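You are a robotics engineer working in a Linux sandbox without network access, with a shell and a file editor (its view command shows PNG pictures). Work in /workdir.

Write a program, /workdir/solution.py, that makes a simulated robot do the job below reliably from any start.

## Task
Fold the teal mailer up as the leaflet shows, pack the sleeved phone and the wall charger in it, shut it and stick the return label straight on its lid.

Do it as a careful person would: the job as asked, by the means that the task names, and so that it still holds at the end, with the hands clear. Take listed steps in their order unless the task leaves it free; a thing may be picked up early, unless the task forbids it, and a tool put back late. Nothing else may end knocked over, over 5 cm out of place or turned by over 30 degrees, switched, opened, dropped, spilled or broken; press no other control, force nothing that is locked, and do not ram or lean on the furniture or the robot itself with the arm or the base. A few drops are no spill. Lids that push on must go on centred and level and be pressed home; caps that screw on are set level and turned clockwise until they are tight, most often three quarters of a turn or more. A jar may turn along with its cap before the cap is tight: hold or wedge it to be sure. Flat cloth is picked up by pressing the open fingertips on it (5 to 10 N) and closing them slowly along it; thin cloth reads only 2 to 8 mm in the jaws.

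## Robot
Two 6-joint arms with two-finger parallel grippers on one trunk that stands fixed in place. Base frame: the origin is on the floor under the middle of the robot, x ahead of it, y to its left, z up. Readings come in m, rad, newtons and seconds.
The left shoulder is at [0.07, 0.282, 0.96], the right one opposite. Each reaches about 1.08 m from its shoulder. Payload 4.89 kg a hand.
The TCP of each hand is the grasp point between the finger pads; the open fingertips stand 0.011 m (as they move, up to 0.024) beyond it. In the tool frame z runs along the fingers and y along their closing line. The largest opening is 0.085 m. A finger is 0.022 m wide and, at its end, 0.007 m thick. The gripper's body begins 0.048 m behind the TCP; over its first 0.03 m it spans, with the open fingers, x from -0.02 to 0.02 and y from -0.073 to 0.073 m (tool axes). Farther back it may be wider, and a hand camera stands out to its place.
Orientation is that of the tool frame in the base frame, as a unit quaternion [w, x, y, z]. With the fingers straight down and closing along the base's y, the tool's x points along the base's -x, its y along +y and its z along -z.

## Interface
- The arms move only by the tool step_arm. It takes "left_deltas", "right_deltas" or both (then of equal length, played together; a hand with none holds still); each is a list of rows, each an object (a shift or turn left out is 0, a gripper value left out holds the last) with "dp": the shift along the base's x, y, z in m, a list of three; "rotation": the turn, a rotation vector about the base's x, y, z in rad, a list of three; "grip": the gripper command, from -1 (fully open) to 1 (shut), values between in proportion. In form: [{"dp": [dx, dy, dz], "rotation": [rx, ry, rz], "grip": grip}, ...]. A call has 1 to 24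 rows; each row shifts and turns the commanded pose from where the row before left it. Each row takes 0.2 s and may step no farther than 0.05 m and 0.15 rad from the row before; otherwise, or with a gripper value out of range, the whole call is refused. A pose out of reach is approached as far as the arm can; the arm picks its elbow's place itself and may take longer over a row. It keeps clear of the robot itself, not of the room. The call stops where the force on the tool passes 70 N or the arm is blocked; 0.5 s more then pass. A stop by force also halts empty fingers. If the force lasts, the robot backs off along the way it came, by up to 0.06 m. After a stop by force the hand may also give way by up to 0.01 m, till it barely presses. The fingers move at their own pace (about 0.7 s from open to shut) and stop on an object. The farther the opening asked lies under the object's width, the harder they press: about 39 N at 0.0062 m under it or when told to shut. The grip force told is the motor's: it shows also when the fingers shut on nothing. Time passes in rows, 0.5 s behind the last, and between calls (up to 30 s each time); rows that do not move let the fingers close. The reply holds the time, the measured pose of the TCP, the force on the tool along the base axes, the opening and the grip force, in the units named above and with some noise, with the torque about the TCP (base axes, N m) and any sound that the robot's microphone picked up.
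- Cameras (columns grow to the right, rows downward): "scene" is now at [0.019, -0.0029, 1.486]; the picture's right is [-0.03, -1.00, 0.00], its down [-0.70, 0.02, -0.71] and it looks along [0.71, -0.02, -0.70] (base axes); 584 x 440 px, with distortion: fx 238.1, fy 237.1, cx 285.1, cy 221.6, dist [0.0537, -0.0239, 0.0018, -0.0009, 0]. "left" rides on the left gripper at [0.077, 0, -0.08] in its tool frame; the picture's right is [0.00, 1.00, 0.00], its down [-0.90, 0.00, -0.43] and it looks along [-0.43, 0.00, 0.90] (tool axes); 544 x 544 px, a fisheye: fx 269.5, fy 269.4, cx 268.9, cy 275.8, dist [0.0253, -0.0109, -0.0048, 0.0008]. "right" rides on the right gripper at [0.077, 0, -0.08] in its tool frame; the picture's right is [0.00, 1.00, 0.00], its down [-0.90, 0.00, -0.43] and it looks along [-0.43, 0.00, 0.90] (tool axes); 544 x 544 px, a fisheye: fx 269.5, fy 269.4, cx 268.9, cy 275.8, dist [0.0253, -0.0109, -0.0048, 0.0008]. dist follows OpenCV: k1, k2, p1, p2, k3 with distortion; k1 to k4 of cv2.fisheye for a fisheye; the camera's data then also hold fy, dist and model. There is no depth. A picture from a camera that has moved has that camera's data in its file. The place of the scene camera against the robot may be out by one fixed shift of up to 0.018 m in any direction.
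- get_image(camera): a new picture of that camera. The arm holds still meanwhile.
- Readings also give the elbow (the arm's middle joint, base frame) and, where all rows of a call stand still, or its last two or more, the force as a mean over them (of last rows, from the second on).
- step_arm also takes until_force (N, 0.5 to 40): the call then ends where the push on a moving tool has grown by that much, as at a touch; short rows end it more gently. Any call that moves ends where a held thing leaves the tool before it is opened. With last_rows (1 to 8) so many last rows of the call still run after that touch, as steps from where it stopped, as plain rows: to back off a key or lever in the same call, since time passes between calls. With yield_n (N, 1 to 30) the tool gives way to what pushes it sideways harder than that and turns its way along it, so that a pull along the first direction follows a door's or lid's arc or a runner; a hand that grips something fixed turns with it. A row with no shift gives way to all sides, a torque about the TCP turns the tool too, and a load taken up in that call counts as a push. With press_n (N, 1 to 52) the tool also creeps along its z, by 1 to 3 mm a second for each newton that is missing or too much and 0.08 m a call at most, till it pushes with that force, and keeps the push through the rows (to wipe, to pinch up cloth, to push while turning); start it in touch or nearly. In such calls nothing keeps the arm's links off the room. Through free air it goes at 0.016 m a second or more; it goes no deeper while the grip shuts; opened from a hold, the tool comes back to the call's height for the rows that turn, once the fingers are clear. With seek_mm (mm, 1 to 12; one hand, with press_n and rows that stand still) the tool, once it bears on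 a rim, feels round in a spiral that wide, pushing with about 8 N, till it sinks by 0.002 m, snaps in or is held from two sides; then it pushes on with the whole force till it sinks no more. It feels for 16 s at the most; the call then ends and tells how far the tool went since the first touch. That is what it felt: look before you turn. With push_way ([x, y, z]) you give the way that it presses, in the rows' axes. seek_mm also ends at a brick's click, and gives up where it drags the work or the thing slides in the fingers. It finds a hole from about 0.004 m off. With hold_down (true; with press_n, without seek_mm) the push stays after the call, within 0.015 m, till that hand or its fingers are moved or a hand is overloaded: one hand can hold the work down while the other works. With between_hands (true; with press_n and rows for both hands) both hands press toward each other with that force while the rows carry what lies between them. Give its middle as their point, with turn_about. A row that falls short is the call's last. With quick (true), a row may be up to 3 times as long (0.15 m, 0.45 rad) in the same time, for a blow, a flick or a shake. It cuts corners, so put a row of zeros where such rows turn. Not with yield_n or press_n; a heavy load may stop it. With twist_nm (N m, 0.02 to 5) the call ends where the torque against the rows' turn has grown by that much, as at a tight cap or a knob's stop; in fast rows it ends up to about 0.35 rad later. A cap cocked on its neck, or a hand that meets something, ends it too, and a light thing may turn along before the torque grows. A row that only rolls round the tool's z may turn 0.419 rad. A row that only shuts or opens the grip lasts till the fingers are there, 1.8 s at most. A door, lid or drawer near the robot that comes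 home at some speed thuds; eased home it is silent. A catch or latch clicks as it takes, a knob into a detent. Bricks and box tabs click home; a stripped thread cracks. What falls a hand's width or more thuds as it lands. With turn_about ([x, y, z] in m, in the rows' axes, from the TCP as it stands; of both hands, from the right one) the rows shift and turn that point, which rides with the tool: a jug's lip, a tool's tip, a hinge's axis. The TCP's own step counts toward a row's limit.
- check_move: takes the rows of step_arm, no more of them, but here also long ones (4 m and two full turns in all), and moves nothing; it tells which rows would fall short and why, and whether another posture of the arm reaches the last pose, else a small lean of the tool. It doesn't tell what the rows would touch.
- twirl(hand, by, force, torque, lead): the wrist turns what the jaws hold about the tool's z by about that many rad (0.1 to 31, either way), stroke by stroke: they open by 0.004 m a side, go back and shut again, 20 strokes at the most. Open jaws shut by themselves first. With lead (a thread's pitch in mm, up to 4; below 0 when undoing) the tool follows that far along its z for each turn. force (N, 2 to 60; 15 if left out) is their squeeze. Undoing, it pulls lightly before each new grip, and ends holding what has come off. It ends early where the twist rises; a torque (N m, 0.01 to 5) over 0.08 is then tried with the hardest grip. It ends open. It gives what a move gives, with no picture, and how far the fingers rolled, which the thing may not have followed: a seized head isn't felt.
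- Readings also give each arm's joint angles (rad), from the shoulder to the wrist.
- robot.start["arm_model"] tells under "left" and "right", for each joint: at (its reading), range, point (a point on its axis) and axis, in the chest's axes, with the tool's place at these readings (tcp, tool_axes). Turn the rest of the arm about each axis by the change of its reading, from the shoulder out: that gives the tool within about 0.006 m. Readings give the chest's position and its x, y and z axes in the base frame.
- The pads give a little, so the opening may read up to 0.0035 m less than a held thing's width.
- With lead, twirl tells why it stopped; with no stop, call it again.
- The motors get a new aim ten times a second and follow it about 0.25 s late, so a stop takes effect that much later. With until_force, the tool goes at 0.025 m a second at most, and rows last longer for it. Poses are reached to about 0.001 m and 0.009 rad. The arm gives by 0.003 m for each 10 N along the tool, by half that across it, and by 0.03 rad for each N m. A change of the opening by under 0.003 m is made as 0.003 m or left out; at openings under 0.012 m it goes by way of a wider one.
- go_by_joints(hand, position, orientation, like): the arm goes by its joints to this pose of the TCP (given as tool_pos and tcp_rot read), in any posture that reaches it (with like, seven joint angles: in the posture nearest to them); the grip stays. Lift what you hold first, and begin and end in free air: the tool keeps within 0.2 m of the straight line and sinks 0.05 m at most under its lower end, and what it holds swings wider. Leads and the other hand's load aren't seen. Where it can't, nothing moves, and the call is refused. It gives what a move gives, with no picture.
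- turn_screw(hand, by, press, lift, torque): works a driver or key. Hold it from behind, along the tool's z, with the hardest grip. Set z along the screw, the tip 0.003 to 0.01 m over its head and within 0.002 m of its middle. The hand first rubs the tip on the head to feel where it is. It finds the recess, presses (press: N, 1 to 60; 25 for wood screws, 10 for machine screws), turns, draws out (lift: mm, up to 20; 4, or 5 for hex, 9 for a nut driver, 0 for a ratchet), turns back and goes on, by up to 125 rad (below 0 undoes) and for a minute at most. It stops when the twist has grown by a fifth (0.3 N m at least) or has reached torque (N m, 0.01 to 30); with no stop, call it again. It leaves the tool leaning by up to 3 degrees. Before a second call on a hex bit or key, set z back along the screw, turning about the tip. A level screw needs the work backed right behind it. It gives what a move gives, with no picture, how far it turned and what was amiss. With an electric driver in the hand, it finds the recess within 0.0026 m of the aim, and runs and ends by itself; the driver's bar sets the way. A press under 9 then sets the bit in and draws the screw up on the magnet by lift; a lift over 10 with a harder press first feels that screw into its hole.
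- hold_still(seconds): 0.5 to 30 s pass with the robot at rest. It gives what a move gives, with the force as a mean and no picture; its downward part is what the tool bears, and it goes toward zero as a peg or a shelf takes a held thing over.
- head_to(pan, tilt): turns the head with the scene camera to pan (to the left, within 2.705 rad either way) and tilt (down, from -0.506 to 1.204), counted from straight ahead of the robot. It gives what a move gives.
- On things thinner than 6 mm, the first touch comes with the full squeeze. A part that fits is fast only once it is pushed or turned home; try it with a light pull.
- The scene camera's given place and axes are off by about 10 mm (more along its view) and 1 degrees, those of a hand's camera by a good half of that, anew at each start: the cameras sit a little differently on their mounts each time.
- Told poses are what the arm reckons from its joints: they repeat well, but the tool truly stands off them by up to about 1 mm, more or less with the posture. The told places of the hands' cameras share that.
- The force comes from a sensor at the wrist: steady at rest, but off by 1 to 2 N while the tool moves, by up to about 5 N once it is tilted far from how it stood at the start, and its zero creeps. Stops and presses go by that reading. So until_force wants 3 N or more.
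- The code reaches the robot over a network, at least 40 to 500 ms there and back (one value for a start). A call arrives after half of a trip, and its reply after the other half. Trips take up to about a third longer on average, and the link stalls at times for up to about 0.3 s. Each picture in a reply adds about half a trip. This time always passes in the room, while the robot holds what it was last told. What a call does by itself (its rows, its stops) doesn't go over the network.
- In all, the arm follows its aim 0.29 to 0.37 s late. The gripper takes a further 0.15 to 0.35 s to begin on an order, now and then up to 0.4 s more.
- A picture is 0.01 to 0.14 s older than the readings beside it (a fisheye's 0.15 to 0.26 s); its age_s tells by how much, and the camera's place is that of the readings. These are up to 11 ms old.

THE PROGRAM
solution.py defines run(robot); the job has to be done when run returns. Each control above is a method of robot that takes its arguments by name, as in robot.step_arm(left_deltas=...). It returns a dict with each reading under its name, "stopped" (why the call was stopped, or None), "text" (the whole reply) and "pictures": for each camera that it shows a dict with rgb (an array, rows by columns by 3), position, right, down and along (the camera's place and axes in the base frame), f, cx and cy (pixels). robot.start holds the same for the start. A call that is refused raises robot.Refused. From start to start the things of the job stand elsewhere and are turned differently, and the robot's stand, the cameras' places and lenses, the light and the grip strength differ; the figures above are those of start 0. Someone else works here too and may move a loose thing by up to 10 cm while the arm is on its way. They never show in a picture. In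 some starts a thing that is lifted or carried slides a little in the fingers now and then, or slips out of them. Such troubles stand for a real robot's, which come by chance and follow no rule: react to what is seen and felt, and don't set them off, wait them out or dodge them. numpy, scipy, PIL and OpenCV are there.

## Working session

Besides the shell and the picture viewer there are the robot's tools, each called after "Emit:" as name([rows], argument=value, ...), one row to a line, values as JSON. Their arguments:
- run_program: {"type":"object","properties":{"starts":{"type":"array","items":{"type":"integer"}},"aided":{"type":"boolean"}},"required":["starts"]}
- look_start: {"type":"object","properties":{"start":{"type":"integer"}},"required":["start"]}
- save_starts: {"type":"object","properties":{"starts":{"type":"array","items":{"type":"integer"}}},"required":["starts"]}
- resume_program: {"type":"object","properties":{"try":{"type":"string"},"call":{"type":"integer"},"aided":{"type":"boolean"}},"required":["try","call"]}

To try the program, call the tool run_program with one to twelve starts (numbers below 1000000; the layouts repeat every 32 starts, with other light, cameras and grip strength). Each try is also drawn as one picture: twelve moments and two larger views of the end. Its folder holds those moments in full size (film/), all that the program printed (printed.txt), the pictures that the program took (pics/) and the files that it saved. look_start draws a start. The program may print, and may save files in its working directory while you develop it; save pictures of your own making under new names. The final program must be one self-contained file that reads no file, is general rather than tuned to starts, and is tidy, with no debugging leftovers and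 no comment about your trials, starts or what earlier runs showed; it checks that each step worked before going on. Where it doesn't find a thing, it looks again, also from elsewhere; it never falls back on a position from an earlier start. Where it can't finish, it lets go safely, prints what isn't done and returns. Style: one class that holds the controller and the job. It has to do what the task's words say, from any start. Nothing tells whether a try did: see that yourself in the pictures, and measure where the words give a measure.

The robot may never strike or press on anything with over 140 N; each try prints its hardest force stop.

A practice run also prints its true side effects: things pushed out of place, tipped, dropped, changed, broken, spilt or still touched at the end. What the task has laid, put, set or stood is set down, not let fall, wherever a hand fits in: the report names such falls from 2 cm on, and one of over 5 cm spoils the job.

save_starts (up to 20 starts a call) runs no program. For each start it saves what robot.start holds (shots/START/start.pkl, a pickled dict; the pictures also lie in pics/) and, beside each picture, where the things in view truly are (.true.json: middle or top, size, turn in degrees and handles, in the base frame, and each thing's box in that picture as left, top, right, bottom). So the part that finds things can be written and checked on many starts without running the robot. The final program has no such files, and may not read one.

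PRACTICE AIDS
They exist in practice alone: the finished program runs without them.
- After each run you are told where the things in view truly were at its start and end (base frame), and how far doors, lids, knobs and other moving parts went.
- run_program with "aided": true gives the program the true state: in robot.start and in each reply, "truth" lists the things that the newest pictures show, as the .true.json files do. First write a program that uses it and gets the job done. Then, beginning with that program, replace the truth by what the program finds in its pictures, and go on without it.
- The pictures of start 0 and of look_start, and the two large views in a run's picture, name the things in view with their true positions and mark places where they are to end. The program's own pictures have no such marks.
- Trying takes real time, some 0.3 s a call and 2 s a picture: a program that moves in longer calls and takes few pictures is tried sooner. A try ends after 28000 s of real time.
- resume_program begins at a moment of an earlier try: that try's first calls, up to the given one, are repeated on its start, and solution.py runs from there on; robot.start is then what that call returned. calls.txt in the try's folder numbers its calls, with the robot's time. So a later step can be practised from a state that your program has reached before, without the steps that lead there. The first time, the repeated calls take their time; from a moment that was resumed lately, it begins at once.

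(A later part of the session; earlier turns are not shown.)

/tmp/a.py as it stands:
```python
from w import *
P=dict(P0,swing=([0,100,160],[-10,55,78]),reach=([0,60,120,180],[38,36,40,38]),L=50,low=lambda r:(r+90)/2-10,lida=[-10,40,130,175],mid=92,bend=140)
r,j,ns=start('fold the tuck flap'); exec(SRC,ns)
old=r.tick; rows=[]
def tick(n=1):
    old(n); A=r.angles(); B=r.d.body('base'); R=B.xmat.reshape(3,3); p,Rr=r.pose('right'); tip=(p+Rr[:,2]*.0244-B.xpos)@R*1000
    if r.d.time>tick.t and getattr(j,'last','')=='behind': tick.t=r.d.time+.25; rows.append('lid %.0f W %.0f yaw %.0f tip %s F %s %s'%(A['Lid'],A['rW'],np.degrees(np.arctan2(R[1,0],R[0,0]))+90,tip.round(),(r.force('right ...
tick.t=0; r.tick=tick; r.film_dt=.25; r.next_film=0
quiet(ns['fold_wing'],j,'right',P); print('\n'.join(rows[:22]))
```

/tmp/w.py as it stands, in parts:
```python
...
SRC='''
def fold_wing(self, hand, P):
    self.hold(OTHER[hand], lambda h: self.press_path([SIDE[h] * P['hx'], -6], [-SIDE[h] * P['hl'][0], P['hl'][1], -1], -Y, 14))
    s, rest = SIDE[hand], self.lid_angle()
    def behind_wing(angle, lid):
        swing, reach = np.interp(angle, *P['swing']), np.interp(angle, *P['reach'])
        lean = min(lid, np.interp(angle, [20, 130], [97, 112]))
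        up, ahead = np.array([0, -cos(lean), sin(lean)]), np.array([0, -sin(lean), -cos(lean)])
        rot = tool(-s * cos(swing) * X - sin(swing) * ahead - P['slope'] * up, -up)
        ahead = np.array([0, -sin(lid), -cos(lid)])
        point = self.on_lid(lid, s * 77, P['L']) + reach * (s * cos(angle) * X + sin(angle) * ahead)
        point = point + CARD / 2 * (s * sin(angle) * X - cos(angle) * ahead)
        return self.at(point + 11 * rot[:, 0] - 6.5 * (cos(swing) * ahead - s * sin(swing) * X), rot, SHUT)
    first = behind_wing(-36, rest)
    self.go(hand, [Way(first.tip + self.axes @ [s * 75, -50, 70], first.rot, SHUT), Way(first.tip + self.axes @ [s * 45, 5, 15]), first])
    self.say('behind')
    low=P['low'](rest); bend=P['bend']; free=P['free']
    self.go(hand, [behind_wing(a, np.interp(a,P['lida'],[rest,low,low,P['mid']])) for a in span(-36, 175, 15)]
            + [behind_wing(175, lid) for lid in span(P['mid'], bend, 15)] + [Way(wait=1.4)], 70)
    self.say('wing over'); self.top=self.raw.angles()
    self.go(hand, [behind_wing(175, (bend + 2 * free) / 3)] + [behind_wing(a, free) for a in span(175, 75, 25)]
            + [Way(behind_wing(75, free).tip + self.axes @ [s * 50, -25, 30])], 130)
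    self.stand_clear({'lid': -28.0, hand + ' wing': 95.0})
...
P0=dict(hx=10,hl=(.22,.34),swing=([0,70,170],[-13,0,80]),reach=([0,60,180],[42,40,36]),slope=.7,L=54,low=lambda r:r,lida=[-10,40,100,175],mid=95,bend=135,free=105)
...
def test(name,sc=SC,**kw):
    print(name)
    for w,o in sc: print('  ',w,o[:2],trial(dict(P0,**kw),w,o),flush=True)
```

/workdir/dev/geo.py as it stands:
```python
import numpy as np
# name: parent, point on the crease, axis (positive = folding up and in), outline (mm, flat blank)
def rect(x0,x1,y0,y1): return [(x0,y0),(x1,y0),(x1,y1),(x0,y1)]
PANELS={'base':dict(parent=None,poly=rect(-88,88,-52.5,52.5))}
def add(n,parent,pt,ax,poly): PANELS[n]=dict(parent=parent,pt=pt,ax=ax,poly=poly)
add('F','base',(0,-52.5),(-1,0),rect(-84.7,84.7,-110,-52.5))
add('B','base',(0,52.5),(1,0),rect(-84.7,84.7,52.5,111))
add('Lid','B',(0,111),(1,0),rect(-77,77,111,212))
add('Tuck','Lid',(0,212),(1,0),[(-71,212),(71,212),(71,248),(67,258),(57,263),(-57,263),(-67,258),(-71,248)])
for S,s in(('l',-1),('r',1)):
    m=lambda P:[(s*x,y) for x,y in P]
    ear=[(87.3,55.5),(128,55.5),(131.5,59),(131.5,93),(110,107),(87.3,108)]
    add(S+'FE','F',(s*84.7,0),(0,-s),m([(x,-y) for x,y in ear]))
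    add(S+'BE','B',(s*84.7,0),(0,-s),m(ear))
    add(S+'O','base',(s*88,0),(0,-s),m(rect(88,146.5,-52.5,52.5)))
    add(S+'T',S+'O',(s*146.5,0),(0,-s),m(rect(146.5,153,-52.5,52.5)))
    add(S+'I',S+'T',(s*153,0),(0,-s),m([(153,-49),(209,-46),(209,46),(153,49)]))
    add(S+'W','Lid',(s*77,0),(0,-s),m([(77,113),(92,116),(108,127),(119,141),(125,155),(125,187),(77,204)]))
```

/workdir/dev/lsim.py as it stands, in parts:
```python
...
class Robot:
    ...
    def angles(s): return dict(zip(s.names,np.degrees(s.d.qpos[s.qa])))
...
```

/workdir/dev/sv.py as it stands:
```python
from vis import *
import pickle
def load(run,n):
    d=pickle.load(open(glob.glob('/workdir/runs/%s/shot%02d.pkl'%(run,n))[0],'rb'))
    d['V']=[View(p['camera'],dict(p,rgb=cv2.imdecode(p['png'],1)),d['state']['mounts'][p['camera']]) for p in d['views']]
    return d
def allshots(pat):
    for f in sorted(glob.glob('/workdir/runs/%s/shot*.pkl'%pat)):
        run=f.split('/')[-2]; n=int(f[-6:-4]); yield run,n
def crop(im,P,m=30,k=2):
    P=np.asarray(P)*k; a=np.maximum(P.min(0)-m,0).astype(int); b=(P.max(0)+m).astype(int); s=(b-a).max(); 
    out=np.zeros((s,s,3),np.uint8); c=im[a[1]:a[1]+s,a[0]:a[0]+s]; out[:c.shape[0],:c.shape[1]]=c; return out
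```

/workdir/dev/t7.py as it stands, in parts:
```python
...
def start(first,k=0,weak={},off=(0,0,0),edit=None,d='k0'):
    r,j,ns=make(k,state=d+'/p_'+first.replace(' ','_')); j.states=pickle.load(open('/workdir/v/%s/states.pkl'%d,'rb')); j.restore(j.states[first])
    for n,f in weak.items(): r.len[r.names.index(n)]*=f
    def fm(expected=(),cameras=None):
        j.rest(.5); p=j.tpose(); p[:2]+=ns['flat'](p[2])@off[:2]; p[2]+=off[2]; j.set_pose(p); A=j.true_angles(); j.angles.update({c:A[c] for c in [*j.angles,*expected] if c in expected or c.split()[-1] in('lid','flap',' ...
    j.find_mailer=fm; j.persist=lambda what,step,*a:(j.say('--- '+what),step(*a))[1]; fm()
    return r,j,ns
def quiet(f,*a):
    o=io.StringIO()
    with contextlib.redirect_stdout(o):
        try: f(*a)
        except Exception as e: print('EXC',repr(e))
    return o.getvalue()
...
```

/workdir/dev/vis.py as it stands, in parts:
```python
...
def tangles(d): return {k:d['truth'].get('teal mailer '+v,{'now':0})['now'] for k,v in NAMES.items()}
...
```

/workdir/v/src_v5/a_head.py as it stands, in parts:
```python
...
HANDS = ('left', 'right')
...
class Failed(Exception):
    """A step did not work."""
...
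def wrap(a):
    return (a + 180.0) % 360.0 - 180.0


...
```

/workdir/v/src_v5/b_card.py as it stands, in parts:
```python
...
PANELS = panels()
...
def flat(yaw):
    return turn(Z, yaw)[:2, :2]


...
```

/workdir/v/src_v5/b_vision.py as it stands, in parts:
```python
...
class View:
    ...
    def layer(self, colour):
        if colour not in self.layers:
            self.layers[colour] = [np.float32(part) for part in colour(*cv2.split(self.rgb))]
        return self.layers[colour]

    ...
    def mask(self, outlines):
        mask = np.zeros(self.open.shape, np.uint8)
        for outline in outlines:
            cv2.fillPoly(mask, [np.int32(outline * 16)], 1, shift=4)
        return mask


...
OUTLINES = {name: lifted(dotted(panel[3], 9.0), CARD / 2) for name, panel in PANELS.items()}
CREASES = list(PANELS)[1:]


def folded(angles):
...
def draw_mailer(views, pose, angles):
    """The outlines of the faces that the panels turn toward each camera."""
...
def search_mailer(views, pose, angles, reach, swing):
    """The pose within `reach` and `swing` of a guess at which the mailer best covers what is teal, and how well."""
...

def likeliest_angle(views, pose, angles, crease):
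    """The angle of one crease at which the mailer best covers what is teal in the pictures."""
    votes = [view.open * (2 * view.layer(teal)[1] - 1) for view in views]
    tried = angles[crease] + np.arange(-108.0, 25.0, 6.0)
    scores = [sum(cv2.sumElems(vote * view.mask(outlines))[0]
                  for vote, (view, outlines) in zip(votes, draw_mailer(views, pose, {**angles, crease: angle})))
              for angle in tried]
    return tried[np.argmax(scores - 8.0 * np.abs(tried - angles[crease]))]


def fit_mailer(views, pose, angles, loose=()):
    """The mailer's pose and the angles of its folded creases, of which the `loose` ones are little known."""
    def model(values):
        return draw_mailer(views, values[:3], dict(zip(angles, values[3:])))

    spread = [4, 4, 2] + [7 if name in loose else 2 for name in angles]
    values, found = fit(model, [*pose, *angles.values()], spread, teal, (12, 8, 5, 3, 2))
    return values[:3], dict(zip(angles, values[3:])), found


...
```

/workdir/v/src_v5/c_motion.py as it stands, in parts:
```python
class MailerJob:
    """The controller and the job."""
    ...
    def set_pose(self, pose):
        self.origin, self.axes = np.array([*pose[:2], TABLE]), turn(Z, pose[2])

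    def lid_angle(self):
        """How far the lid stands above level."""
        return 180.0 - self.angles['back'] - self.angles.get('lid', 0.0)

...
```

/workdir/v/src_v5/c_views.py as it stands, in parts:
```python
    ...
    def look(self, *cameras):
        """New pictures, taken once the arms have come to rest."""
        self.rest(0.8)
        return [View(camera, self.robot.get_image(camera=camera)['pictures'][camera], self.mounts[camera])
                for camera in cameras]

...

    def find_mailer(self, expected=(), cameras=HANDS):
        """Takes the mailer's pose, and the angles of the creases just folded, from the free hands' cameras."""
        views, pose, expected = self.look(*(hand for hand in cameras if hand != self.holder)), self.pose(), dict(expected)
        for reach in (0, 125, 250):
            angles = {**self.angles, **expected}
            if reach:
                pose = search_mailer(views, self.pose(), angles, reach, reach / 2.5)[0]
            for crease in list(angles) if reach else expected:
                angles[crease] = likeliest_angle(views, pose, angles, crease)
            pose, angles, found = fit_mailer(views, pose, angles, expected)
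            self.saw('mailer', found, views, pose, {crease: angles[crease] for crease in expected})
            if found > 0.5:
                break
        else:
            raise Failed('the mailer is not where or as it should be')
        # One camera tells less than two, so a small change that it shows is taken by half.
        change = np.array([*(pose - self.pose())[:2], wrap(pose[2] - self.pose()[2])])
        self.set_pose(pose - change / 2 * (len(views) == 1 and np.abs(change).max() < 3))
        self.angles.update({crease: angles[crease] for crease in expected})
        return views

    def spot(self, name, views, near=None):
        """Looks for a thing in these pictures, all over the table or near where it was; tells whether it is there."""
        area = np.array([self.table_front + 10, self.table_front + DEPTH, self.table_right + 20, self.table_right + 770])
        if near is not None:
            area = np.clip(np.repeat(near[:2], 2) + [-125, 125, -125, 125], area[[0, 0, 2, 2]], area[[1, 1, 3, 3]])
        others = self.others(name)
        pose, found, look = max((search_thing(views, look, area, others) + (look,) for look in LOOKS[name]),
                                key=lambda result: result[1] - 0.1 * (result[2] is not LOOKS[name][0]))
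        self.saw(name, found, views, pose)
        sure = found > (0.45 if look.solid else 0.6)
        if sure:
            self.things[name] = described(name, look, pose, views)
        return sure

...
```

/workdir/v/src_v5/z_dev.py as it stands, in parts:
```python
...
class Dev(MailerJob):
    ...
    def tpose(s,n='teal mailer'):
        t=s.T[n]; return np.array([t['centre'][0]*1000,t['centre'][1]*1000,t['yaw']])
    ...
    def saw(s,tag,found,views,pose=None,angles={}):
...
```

```bash
cd /workdir; sed -n 177,183p runs/044_start47/calls.txt | cut -c1-300; grep -h -B1 -A1 "out of reach" runs/04[34]_start*/log.txt | cut -c1-210 | head -30; sed -n 136,160p dev/lsim.py | cut -c1-220
```

```text
177 396.5 s get_image
178 400.8 s step_arm
179 403.7 s step_arm
180 406.7 s step_arm
181 412.5 s step_arm
182 416.3 s step_arm
183 420.0 s step_arm
grip charger lean 44 [64.  15.5  1. ]
   >> left hand out of reach, approached as far as the arm can: row 3 (row 3: joint 3 at its end (1 is at the shoulder); short by 0.013 m and 0.0 rad)
363.8 #182 at charger:  box(0 0 y0 t0) l(-189 309 42)F(0 1 1)w85 r(182 -47 251)F(2 1 -2)w0
--
      saw mailer q0.52 [lr] err [ 0.4 -2.2] -1.9 lid -8(-3) shot24
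   >> right hand out of reach, approached as far as the arm can: row 9 (row 9: the arm is stretched; short by 0.004 m and 0.017 rad)
403.7 #179 behind: F=89 box(-0 2 y2 t0) l(-3 -5 4)F(-5 -5 22)w0 r(191 37 173)F(0 1 0)w0
   >> right hand out of reach, approached as far as the arm can: row 6 (row 6: joint 3 at its end (1 is at the shoulder); short by 0.007 m and 0.017 rad)
412.5 #181 wing over: Lid=-41 rW=172 B=86 box(-0 3 y2 t0) l(-3 -5 4)F(-3 -3 20)w0 r(49 85 92)F(-1 -1 4)w0
--
      saw mailer q0.73 [lr] err [1.8 0.4] -0.2 lid 8(3)
   >> left hand out of reach, approached as far as the arm can: row 9 (row 9: joint 3 at its end (1 is at the shoulder); short by 0.009 m and 0.07 rad)
590.1 #256 behind:  box(-2 -0 y0 t0) l(-117 0 128)F(-1 1 -0)w0 r(49 86 140)F(0 -1 2)w0
--
621.7 #268 astride: rT=96 rW=62 Lid=27 Tuck=102 box(-1 -12 y-0 t1) phone(-15 -2 12 y6 t1) charg(-28 4 32 y101 t1) l(-114 -8 128)F(-1 -0 -0)w0 r(-1 -24 121)F(-1 3 8)w58
   >> right hand out of reach, approached as far as the arm can: row 1 (row 1: the arm would meet the other arm; short by 0.003 m and 0.07 rad)
623.7 #269 entered: rT=95 rW=61 Lid=26 Tuck=103 box(-1 -12 y-0 t0) l(-114 -8 128)F(-1 0 -0)w0 r(-1 -26 120)F(-2 -1 7)w55
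   >> right hand out of reach, approached as far as the arm can: row 1 (row 1: the arm would meet the other arm; short by 0.007 m and 0.087 rad)
   >> right hand out of reach, approached as far as the arm can: row 1 (row 1: the arm would meet the other arm; short by 0.019 m and 0.07 rad)
626.8 #271 shut: Tuck=102 box(-1 -12 y-0 t0) l(-114 -8 128)F(-1 -0 -0)w0 r(-1 -26 120)F(-1 -2 7)w58
   >> right hand out of reach, approached as far as the arm can: row 1 (row 1: the arm would meet the other arm; short by 0.008 m and 0.0 rad)
   >> right hand out of reach, approached as far as the arm can: row 1 (row 1: the arm would meet the other arm; short by 0.025 m and 0.14 rad)
      saw mailer q0.53 [lr] err [1.5 2.1] 0.3 lid 29(26) shot41
631.7 #276 --- shut the lid: rW=58 Tuck=115 box(-1 -2 y-0 t0) l(-113 3 137)F(-1 -0 -1)w0 r(-1 -16 116)F(-0 0 9)w35
   >> left hand out of reach, approached as far as the arm can: row 1 (row 1: joint 3 at its end (1 is at the shoulder); short by 0.023 m and 0.14 rad) | right hand out of reach, approached as far as the arm ca
      saw mailer q0.49 [lr] err [1.4 2. ] 0.2 lid 26(26) shot42
--
While trying to shut the lid: the mailer is not where or as it should be
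   >> left hand out of reach, approached as far as the arm can: row 2 (row 2: joint 3 at its end (1 is at the shoulder); short by 0.014 m and 0.0 rad)
   >> stopped in row 4 (right hand): the held thing left the tool; the commanded pose is now the measured one
    def step_arm(s,left_deltas=None,right_deltas=None,until_force=None,quick=False):
        rows={h:r for h,r in zip(H,(left_deltas,right_deltas)) if r is not None}; n=len(next(iter(rows.values()))); k=3 if quick else 1
        if not 1<=n<=24 or any(len(r)!=n for r in rows.values()): raise Refused('row count')
        for r in rows.values():
            for x in r:
                if np.linalg.norm(x.get('dp',0))>.05*k+1e-9 or np.linalg.norm(x.get('rotation',0))>.15*k+1e-9 or abs(x.get('grip',0))>1: raise Refused('row too long')
        s.tick(5); f0={h:s.force(h) for h in H}; stopped=None
        for i in range(n):
            st={h:(s.p[h].copy(),s.R[h].copy(),np.array(r[i].get('dp',[0,0,0.])),np.array(r[i].get('rotation',[0,0,0.]))) for h,r in rows.items()}; N=10
            for h,r in rows.items():
                if 'grip' in r[i]:
                    s.w[h]=(1-r[i]['grip'])/2*.085
                    if not st[h][2].any() and not st[h][3].any(): N=max(N,int(abs(s.w[h]-s.wa[h])/.0024)+10)
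                if until_force: N=max(N,int(np.linalg.norm(st[h][2])/.025/.02))
            for j in range(1,N+1):
                for h,(p,R,dp,dr) in st.items():
                    s.p[h]=p+dp*j/N; s.R[h]=Rot.from_rotvec(dr*j/N).as_matrix()@R; s.aim(h,s.p[h],s.R[h])
                s.tick()
                for h,(p,R,dp,dr) in st.items():
                    if np.linalg.norm(s.force(h))>70: stopped='the force on the tool passed 70 N'
                    if until_force and dp.any() and -(s.force(h)-f0[h])@dp/np.linalg.norm(dp)>until_force: stopped='the force on the tool changed by as much as was asked'
                if stopped: break
            s.check()
            if stopped: break
        s.tick(25); return s.reply(stopped)
```

```bash
cd /tmp; cat >> /tmp/a.py <<'E'
print(j.states['fold the tuck flap']['angles'])
E
python3 a.py | tail -1; grep -n "tuck flap" -A3 /workdir/v/o0.txt | grep -E "\-\-\-|saw" | cut -c1-150
```

```text
{'back': 89.0, 'left back ear': 90.0, 'right back ear': 90.0, 'left front ear': 90.0, 'right front ear': 90.0, 'front': 90.0, 'right outer': np.float64(89.14945993641845), 'right top': 92.0, 'right inner': 87.0, 'left outer': np.float64(89.65611566098423), 'left top': 92.0, 'left inner': 87.0, 'lid': -3.1353693286942725, 'right wing': 75.26760631908377}
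116:267.3 #140 --- fold the tuck flap:  box(-0 1 y0 t0) l(-105 -46 266)F(0 0 0)w2 r(17 7 6)F(0 -0 22)w1
118-      saw mailer q0.87 [lr] err [ 0.2 -0.9] 0.1 grep: warning: stray \ before -
grep: warning: stray \ before -
```

```bash
cd /tmp; cat > /tmp/b.py <<'E'
from w import *
P=dict(P0,swing=([0,100,160],[-10,55,78]),reach=([0,60,120,180],[38,36,40,38]),L=50,low=lambda r:(r+90)/2-10,lida=[-10,40,130,175],mid=92,bend=140)
r,j,ns=start('fold the tuck flap'); exec(SRC,ns); print(j.angles.get('lid'),j.lid_angle(),r.angles()['Lid'],r.angles()['B'])
print(quiet(ns['fold_wing'],j,'right',P)[:700])
E
python3 b.py
```

```text
None 91.0 0.059049839768540356 91.2561167699912
277.1 #5 behind: F=88 B=91 Lid=1 lFE=89 lBE=89 lO=89 lT=84 lI=89 rFE=89 rBE=89 rO=89 rT=84 rI=89 rW=1 box(1 -1 y0 t18) l(-9 -8 3)F(-1 -5 19)w1 r(112 85 101)F(0 0 0)w1
        r.pad-base:15 l.pad-base:12
284.9 #7 wing over: Lid=-26 rW=120 box(-12 12 y15 t0) l(-11 -1 6)F(-3 1 23)w1 r(51 81 90)F(4 -1 3)w1
        l.pad-base:23 r.fol-rW:5 r.pad-rW:9
```

```bash
cd /tmp; sed -i "s/P\['hx'\], -6\]/P['hx'], 7]/" w.py; cat > /tmp/a.py <<'E'
from w import *
test('A',swing=([0,100,160],[-10,55,78]),reach=([0,60,120,180],[38,36,40,38]),L=50,low=lambda r:(r+90)/2-10,lida=[-10,40,130,175],mid=92,bend=140)
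test('B',swing=([0,100,170],[-10,45,75]),reach=([0,60,120,180],[38,36,40,38]),L=50,low=lambda r:83+.25*(r-90),lida=[-10,40,140,175],mid=90,bend=140)
E
cat > /tmp/b.py <<'E'
from w import *
test('C',swing=([0,100,160],[-10,55,78]),reach=([0,60,120,180],[38,34,38,34]),L=48,low=lambda r:82+.25*(r-90),lida=[-10,40,140,175],mid=90,bend=140,slope=.55)
test('D',swing=([0,100,160],[-10,45,70]),reach=([0,60,120,180],[38,34,40,34]),L=48,low=lambda r:80+.25*(r-90),lida=[-10,40,140,175],mid=90,bend=140,slope=.55)
E
(python3 a.py > a.txt & python3 b.py > b.txt; wait); cat a.txt b.txt | sed 's/wing over|//g' | cut -c1-170
```

```text
A
   1 (0, 0)  | rW 170/101 lid   6 -52 -19 box  1   0  | lW 155/ 91 lid  -3 -54 -19 box  5  -5 
   0.7 (-2, 2)  | rW 170/101 lid   7 -54 -22 box  1   0  | lW 160/ 95 lid   8 -60 -25 box  1  -0 
   0.7 (2, 2)  | rW 168/100 lid   6 -55 -22 box  1   0  | lW 163/ 96 lid   6 -60 -25 box  1  -0 
   1.5 (2, -2)  | rW 179/108 lid   5 -43 -12 box  1   0  | lW 180/108 lid  -2 -43 -12 box  1  -1 
   1.5 (-2, -2)  | rW 180/108 lid   5 -44 -13 box  1   0  | lW 179/108 lid  -5 -43 -13 box  1  -1 
B
   1 (0, 0)  | rW 168/100 lid   5 -53 -20 box  1   0  | lW 151/ 89 lid  -3 -57 -21 box  5  -5 
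   0.7 (-2, 2)  | rW 167/100 lid   6 -56 -23 box  1   0  | lW 160/ 94 lid   9 -61 -25 box  1  -0 
   0.7 (2, 2)  | rW 167/ 99 lid   5 -56 -23 box  1   0  | lW 162/ 96 lid   7 -60 -25 box  1  -0 
   1.5 (2, -2)  | rW 179/108 lid   4 -44 -13 box  1   0  | lW 179/108 lid  -2 -42 -13 box  3  -2 
   1.5 (-2, -2)  | rW 180/108 lid   4 -44 -13 box  1   0  | lW 179/108 lid  -3 -43 -13 box  1  -1 
C
   1 (0, 0)  | rW 170/101 lid   4 -51 -19 box  1   0  | lW 167/ 99 lid  -3 -51 -18 box  2  -2 
   0.7 (-2, 2)  | rW 170/102 lid   6 -53 -22 box  1   0  | lW 168/100 lid   8 -54 -22 box  1  -0 
   0.7 (2, 2)  | rW 169/101 lid   5 -54 -22 box  1   0  | lW 169/101 lid   5 -54 -22 box  1  -0 
   1.5 (2, -2)  | rW 179/108 lid   3 -43 -12 box  1   0  | lW 179/108 lid  -6 -42 -12 box  1  -1 
   1.5 (-2, -2)  | rW 179/108 lid   4 -44 -12 box  1   0  | lW 175/105 lid  -6 -44 -12 box  1  -1 
D
   1 (0, 0)  | rW 167/100 lid   6 -53 -20 box  1   0  | lW 166/ 99 lid  -5 -53 -20 box  1  -1 
   0.7 (-2, 2)  | rW 165/ 98 lid   8 -60 -26 box  1   0  | lW 163/ 97 lid   5 -59 -25 box  1  -0 
   0.7 (2, 2)  | rW 164/ 97 lid   6 -59 -25 box  1   0  | lW 164/ 97 lid   6 -61 -26 box  1  -0 
   1.5 (2, -2)  | rW 179/108 lid   4 -45 -13 box  1   0  | lW 179/108 lid  -7 -45 -13 box  1  -1 
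   1.5 (-2, -2)  | rW 179/108 lid   6 -46 -14 box  1   0  | lW 177/106 lid  -7 -46 -14 box  1  -1 
```

```bash
cd /workdir && cat > dev/v6.py <<'E'
"""find_mailer on the saved shots; prints those with errors"""
from sv import *
import re,copy
NOM={'back wall':{'back':83.},'front wall':{'front':88.},'ears':{'front':82.,'back':77.,'front ear':90.,'back ear':86.},'raise':{'outer':50.,'top':60.,'inner':15.},'stand':{'front':89.,'back':84.},'lock':{'outer':90.},'tuck':{'lid':-26.,'flap':42.},'wing':{'lid':-20.,'wing':95.},'lower':{'lid':34.},'shut':{'lid':90.}}
def cases(pat):
    for f in sorted(glob.glob('/workdir/runs/%s/log.txt'%pat)):
        run=f.split('/')[-2]; step=''; prev=''
        for l in open(f):
            if '--- ' in l: step=l.split('--- ')[1].split(':')[0]
            m=re.search(r'saw mailer q([\d.]+) \[\w+\] err \[.*\] \S+ (.*)shot(\d+)',l)
            if m:
                cr=[c.strip() for c in re.findall(r'([a-z ]+) -?\d+\(',m[2])]; nom=next((v for k,v in NOM.items() if k in step),{})
                fresh='---' not in prev and (len(cr)>1 or 'wing' not in step)
                yield run,int(m[3]),step,{c:next((v for k,v in nom.items() if c.endswith(k) and (k==c or c.split()[0] in HANDS)),None) if fresh else None for c in cr}
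            if 'saw' not in l: prev=l
def run(pat,only=None,verbose=False):
    out=[]; T=0
    for rn,n,step,exp in cases(pat):
        if only and not any(o in step for o in only): continue
        d=load(rn,n); j=MailerJob.__new__(MailerJob); st=d['state']; j.angles=dict(st['angles']); j.set_pose(st['pose']); j.holder=None; j.look=lambda *c:d['V']; Q=[]
        j.saw=lambda t,q,*a:Q.append(q); exp={c:j.angles[c] if v is None else v for c,v in exp.items() if v is not None or c in j.angles}; t=time.time()
        try: j.find_mailer(exp); f=''
        except Failed: f='FAILED'
        T+=time.time()-t; tp=tpose(d); A=tangles(d); e=(j.pose()-tp)[:2]@flat(tp[2]); ey=wrap(j.pose()[2]-tp[2])
        bad={c:(round(v),round(A[c])) for c,v in j.angles.items() if (c in exp or c.split()[-1] in('lid','flap','wing')) and abs(v-A[c])>(6 if c=='lid' else 12) and c.split()[-1] not in('top','inner')}
        out.append([*e,ey,max(Q)])
        if verbose or f or bad or np.abs(e).max()>3 or abs(ey)>1.8 or max(Q)<.7: print(rn[-3:],n,step[:22],len(d['V']),'q',*['%.2f'%q for q in Q],e,'%.1f'%ey,bad or '',f,flush=True)
    out=np.array(out); print(len(out),'rms',np.sqrt((out[:,:3]**2).mean(0)),'time %.2f'%(T/len(out)))
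if __name__=='__main__': run(sys.argv[1],sys.argv[2:])
E
python3 - <<'E'
import re
p='/workdir/src/c_views.py'; s=open(p).read()
a=s.index('    def find_mailer'); b=s.index('    def spot')
s=s[:a]+'''    def find_mailer(self, expected=(), cameras=HANDS):
        """Takes the mailer's pose, and the angles of the creases just folded, from the free hands' cameras."""
        views, results = self.look(*(hand for hand in cameras if hand != self.holder)), []
        known = {**self.angles, **dict(expected)}
        loose = [crease for crease in known if crease in expected or crease in LID and len(views) > 1]
        for reach in (0, 50, 125, 250):
            pose, angles = self.pose(), dict(known)
            if reach:
                pose = search_mailer(views, pose, angles, reach, 15 * (2 + reach // 50))[0]
            for _ in range(2):
                for crease in known if reach > 50 else loose:
                    angles[crease] = likeliest_angle(views, pose, angles, crease, known[crease])
                pose, angles, found = fit_mailer(views, pose, angles, loose)
                results.append((found - reach / 2500, pose, dict(angles)))
                self.saw('mailer', found, views, pose, {crease: angles[crease] for crease in loose})
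                if found > 0.85:
                    break
            found, pose, angles = max(results, key=lambda result: result[0])
            if found > (0.6 if reach else 0.78):
                break
        if found < 0.5:
            raise Failed('the mailer is not where or as it should be')
        # One camera tells less than two, so a small change that it shows is taken by half.
        change = np.array([*(pose - self.pose())[:2], wrap(pose[2] - self.pose()[2])])
        self.set_pose(pose - change / 2 * (len(views) == 1 and np.abs(change).max() < 3))
        self.angles.update({crease: angles[crease] for crease in loose})
        return views

'''+s[b:]
open(p,'w').write(s)
p='/workdir/src/b_vision.py'; s=open(p).read()
a=s.index('def likeliest_angle'); b=s.index('def fit_mailer')
s=s[:a]+'''def likeliest_angle(views, pose, angles, crease, guess):
    """The angle of one crease at which the mailer best covers what is teal in the pictures."""
    votes = [view.open * (2 * view.layer(teal)[1] - 1) for view in views]
    tried = guess + np.arange(-108.0, 43.0, 6.0)
    tried = tried[(tried > -50) & (tried < max(guess + 1, 93 if crease == 'lid' else 108))]
    scores = [sum(cv2.sumElems(vote * view.mask(outlines))[0]
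                  for vote, (view, outlines) in zip(votes, draw_mailer(views, pose, {**angles, crease: angle})))
              for angle in tried]
    return tried[np.argmax(scores - 8.0 * np.abs(tried - guess))]


'''+s[b:]
s=s.replace("CREASES = list(PANELS)[1:]\n","CREASES = list(PANELS)[1:]\nLID = ('lid', 'flap', 'left wing', 'right wing')\n")
open(p,'w').write(s)
E
cd dev; (python3 v6.py '044_start[35]*' > /tmp/a.txt & python3 v6.py '044_start4*' > /tmp/b.txt; wait); cat /tmp/a.txt /tmp/b.txt | cut -c1-190
```

```text
t34 16 raise the left wall 1 q 0.89 [-0.4 -1. ] 0.7 {'left outer': (51, 90)} 
t34 23 fold the left wing 2 q 0.75 0.76 0.72 0.68 [ 0.6 -0.3] 0.1 {'lid': (-10, -17)} 
t34 29 pack the phone 1 q 0.62 0.63 0.35 0.39 [ 0.1 -0.3] 0.8 {'lid': (0, -14), 'flap': (47, 68), 'right wing': (119, 98), 'left wing': (117, 97)} 
t34 34 pack the charger 1 q 0.60 0.62 0.60 0.58 [-0.7 -0.2] 0.6 {'right wing': (119, 98), 'left wing': (117, 96)} 
t34 37 lower the lid 1 q 0.72 0.72 0.66 0.82 [-0.3 -0.4] -0.1 {'right wing': (119, 98), 'left wing': (117, 97)} 
t34 38 shut the lid 2 q 0.85 [ 0.4 -0.8] -0.2 {'right wing': (119, 97), 'left wing': (117, 97)} 
t34 41 lay the label on the l 1 q 0.73 0.74 0.74 0.72 [-0.4 -0.6] -0.2 {'right wing': (119, 97), 'left wing': (117, 97)} 
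t34 42 press the label on str 2 q 0.92 [-0.2 -0.7] -0.2 {'right wing': (119, 97), 'left wing': (117, 97)} 
t52 16 raise the left wall 1 q 0.90 [ 0.3 -0.6] 0.4 {'left outer': (51, 90)} 
t52 20 fold the right wing 2 q 0.72 0.81 [ 0.  -1.1] -0.2 {'right wing': (95, 71)} 
t52 27 pack the phone 1 q 0.77 0.86 [-2.1 -0.6] 0.4 {'right wing': (120, 71)} 
t52 32 pack the charger 1 q 0.70 0.75 0.21 0.49 [-3.3  0.4] 0.7 {'lid': (-23, -3), 'right wing': (120, 71)} 
t52 33 pack the charger 2 q 0.65 0.63 0.57 0.70 [-1.  -0.8] -0.8 {'right wing': (102, 71)} 
t52 34 lower the lid 2 q 0.62 0.61 0.64 0.61 [-0.9 -0.8] 0.2  
t52 35 lower the lid 1 q 0.02 0.03 0.40 0.43 0.41 0.43 0.41 0.43 [-9.2 32.1] 22.6 {'flap': (50, 65), 'right wing': (120, 66)} FAILED
t52 37 lower the lid 1 q 0.07 0.08 0.39 0.43 0.36 0.32 0.36 0.32 [-5.6 30. ] 22.1 {'flap': (50, 65), 'right wing': (120, 63)} FAILED
t52 39 lower the lid 1 q 0.07 0.09 0.74 0.74 [-0.6 -0.3] -0.3 {'lid': (10, 4), 'flap': (50, 65), 'right wing': (120, 63)} 
t52 40 lower the lid 1 q 0.04 0.04 0.75 0.81 [ 0.  -0.6] -0.2 {'flap': (50, 64), 'right wing': (120, 63)} 
t52 42 shut the lid 2 q 0.62 0.74 0.72 0.79 [1.3 2. ] 0.4 {'lid': (20, 26)} 
t52 43 shut the lid 2 q 0.77 0.82 [0.8 2.2] 0.4 {'right wing': (78, 56)} 
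t52 44 shut the lid 2 q 0.85 [1.4 1.4] 0.5 {'flap': (98, 68)} 
t52 45 shut the lid 2 q 0.83 0.86 [1.6 1.6] 0.4 {'flap': (80, 68)} 
t52 46 shut the lid 2 q 0.85 0.86 [1.4 1.8] 0.5 {'flap': (80, 68)} 
t59 16 raise the left wall 1 q 0.89 [ 0.6 -0.6] -0.1 {'left outer': (51, 90)} 
102 rms [1.4 4.5 3.2] time 0.22
t43 17 raise the left wall 1 q 0.85 [ 1.  -0.5] -0.2 {'left outer': (51, 90)} 
t43 37 shut the lid 2 q 0.82 0.85 [ 1.5 -1.5] 0.6 {'lid': (90, 78), 'flap': (86, 99)} 
t43 40 lay the label on the l 1 q 0.70 0.73 0.73 0.72 [ 0.5 -1.3] 0.5 {'lid': (91, 78)} 
t47 13 fold the right ears in 2 q 0.64 0.65 0.64 0.64 [0.6 0.1] 0.2  
t47 19 raise the left wall 1 q 0.87 [ 0.4 -0.1] 0.4 {'left outer': (50, 90)} 
t47 23 fold the right wing 2 q 0.69 0.73 0.42 0.73 [0.2 0.7] 0.1 {'right wing': (95, 72)} 
t47 36 pack the charger 1 q 0.76 0.77 0.76 0.76 [-0.9  0.2] 0.2 {'lid': (-19, -3)} 
t47 43 lay the label on the l 1 q 0.74 0.76 0.74 0.76 [-1.2 -0.8] 0.5 {'lid': (91, 84)} 
68 rms [1.1 0.9 0.4] time 0.16
```

```bash
cd /workdir; ls; wc -l src/*
```

```text
dev
pics
runs
shots
solution.py
src
start0
v
   95 src/a_head.py
   78 src/b_card.py
  310 src/b_vision.py
  175 src/c_motion.py
  112 src/c_views.py
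   90 src/d_align.py
  313 src/e_fold.py
  225 src/f_pack.py
  120 src/g_label.py
   90 src/z_dev.py
 1608 total
```

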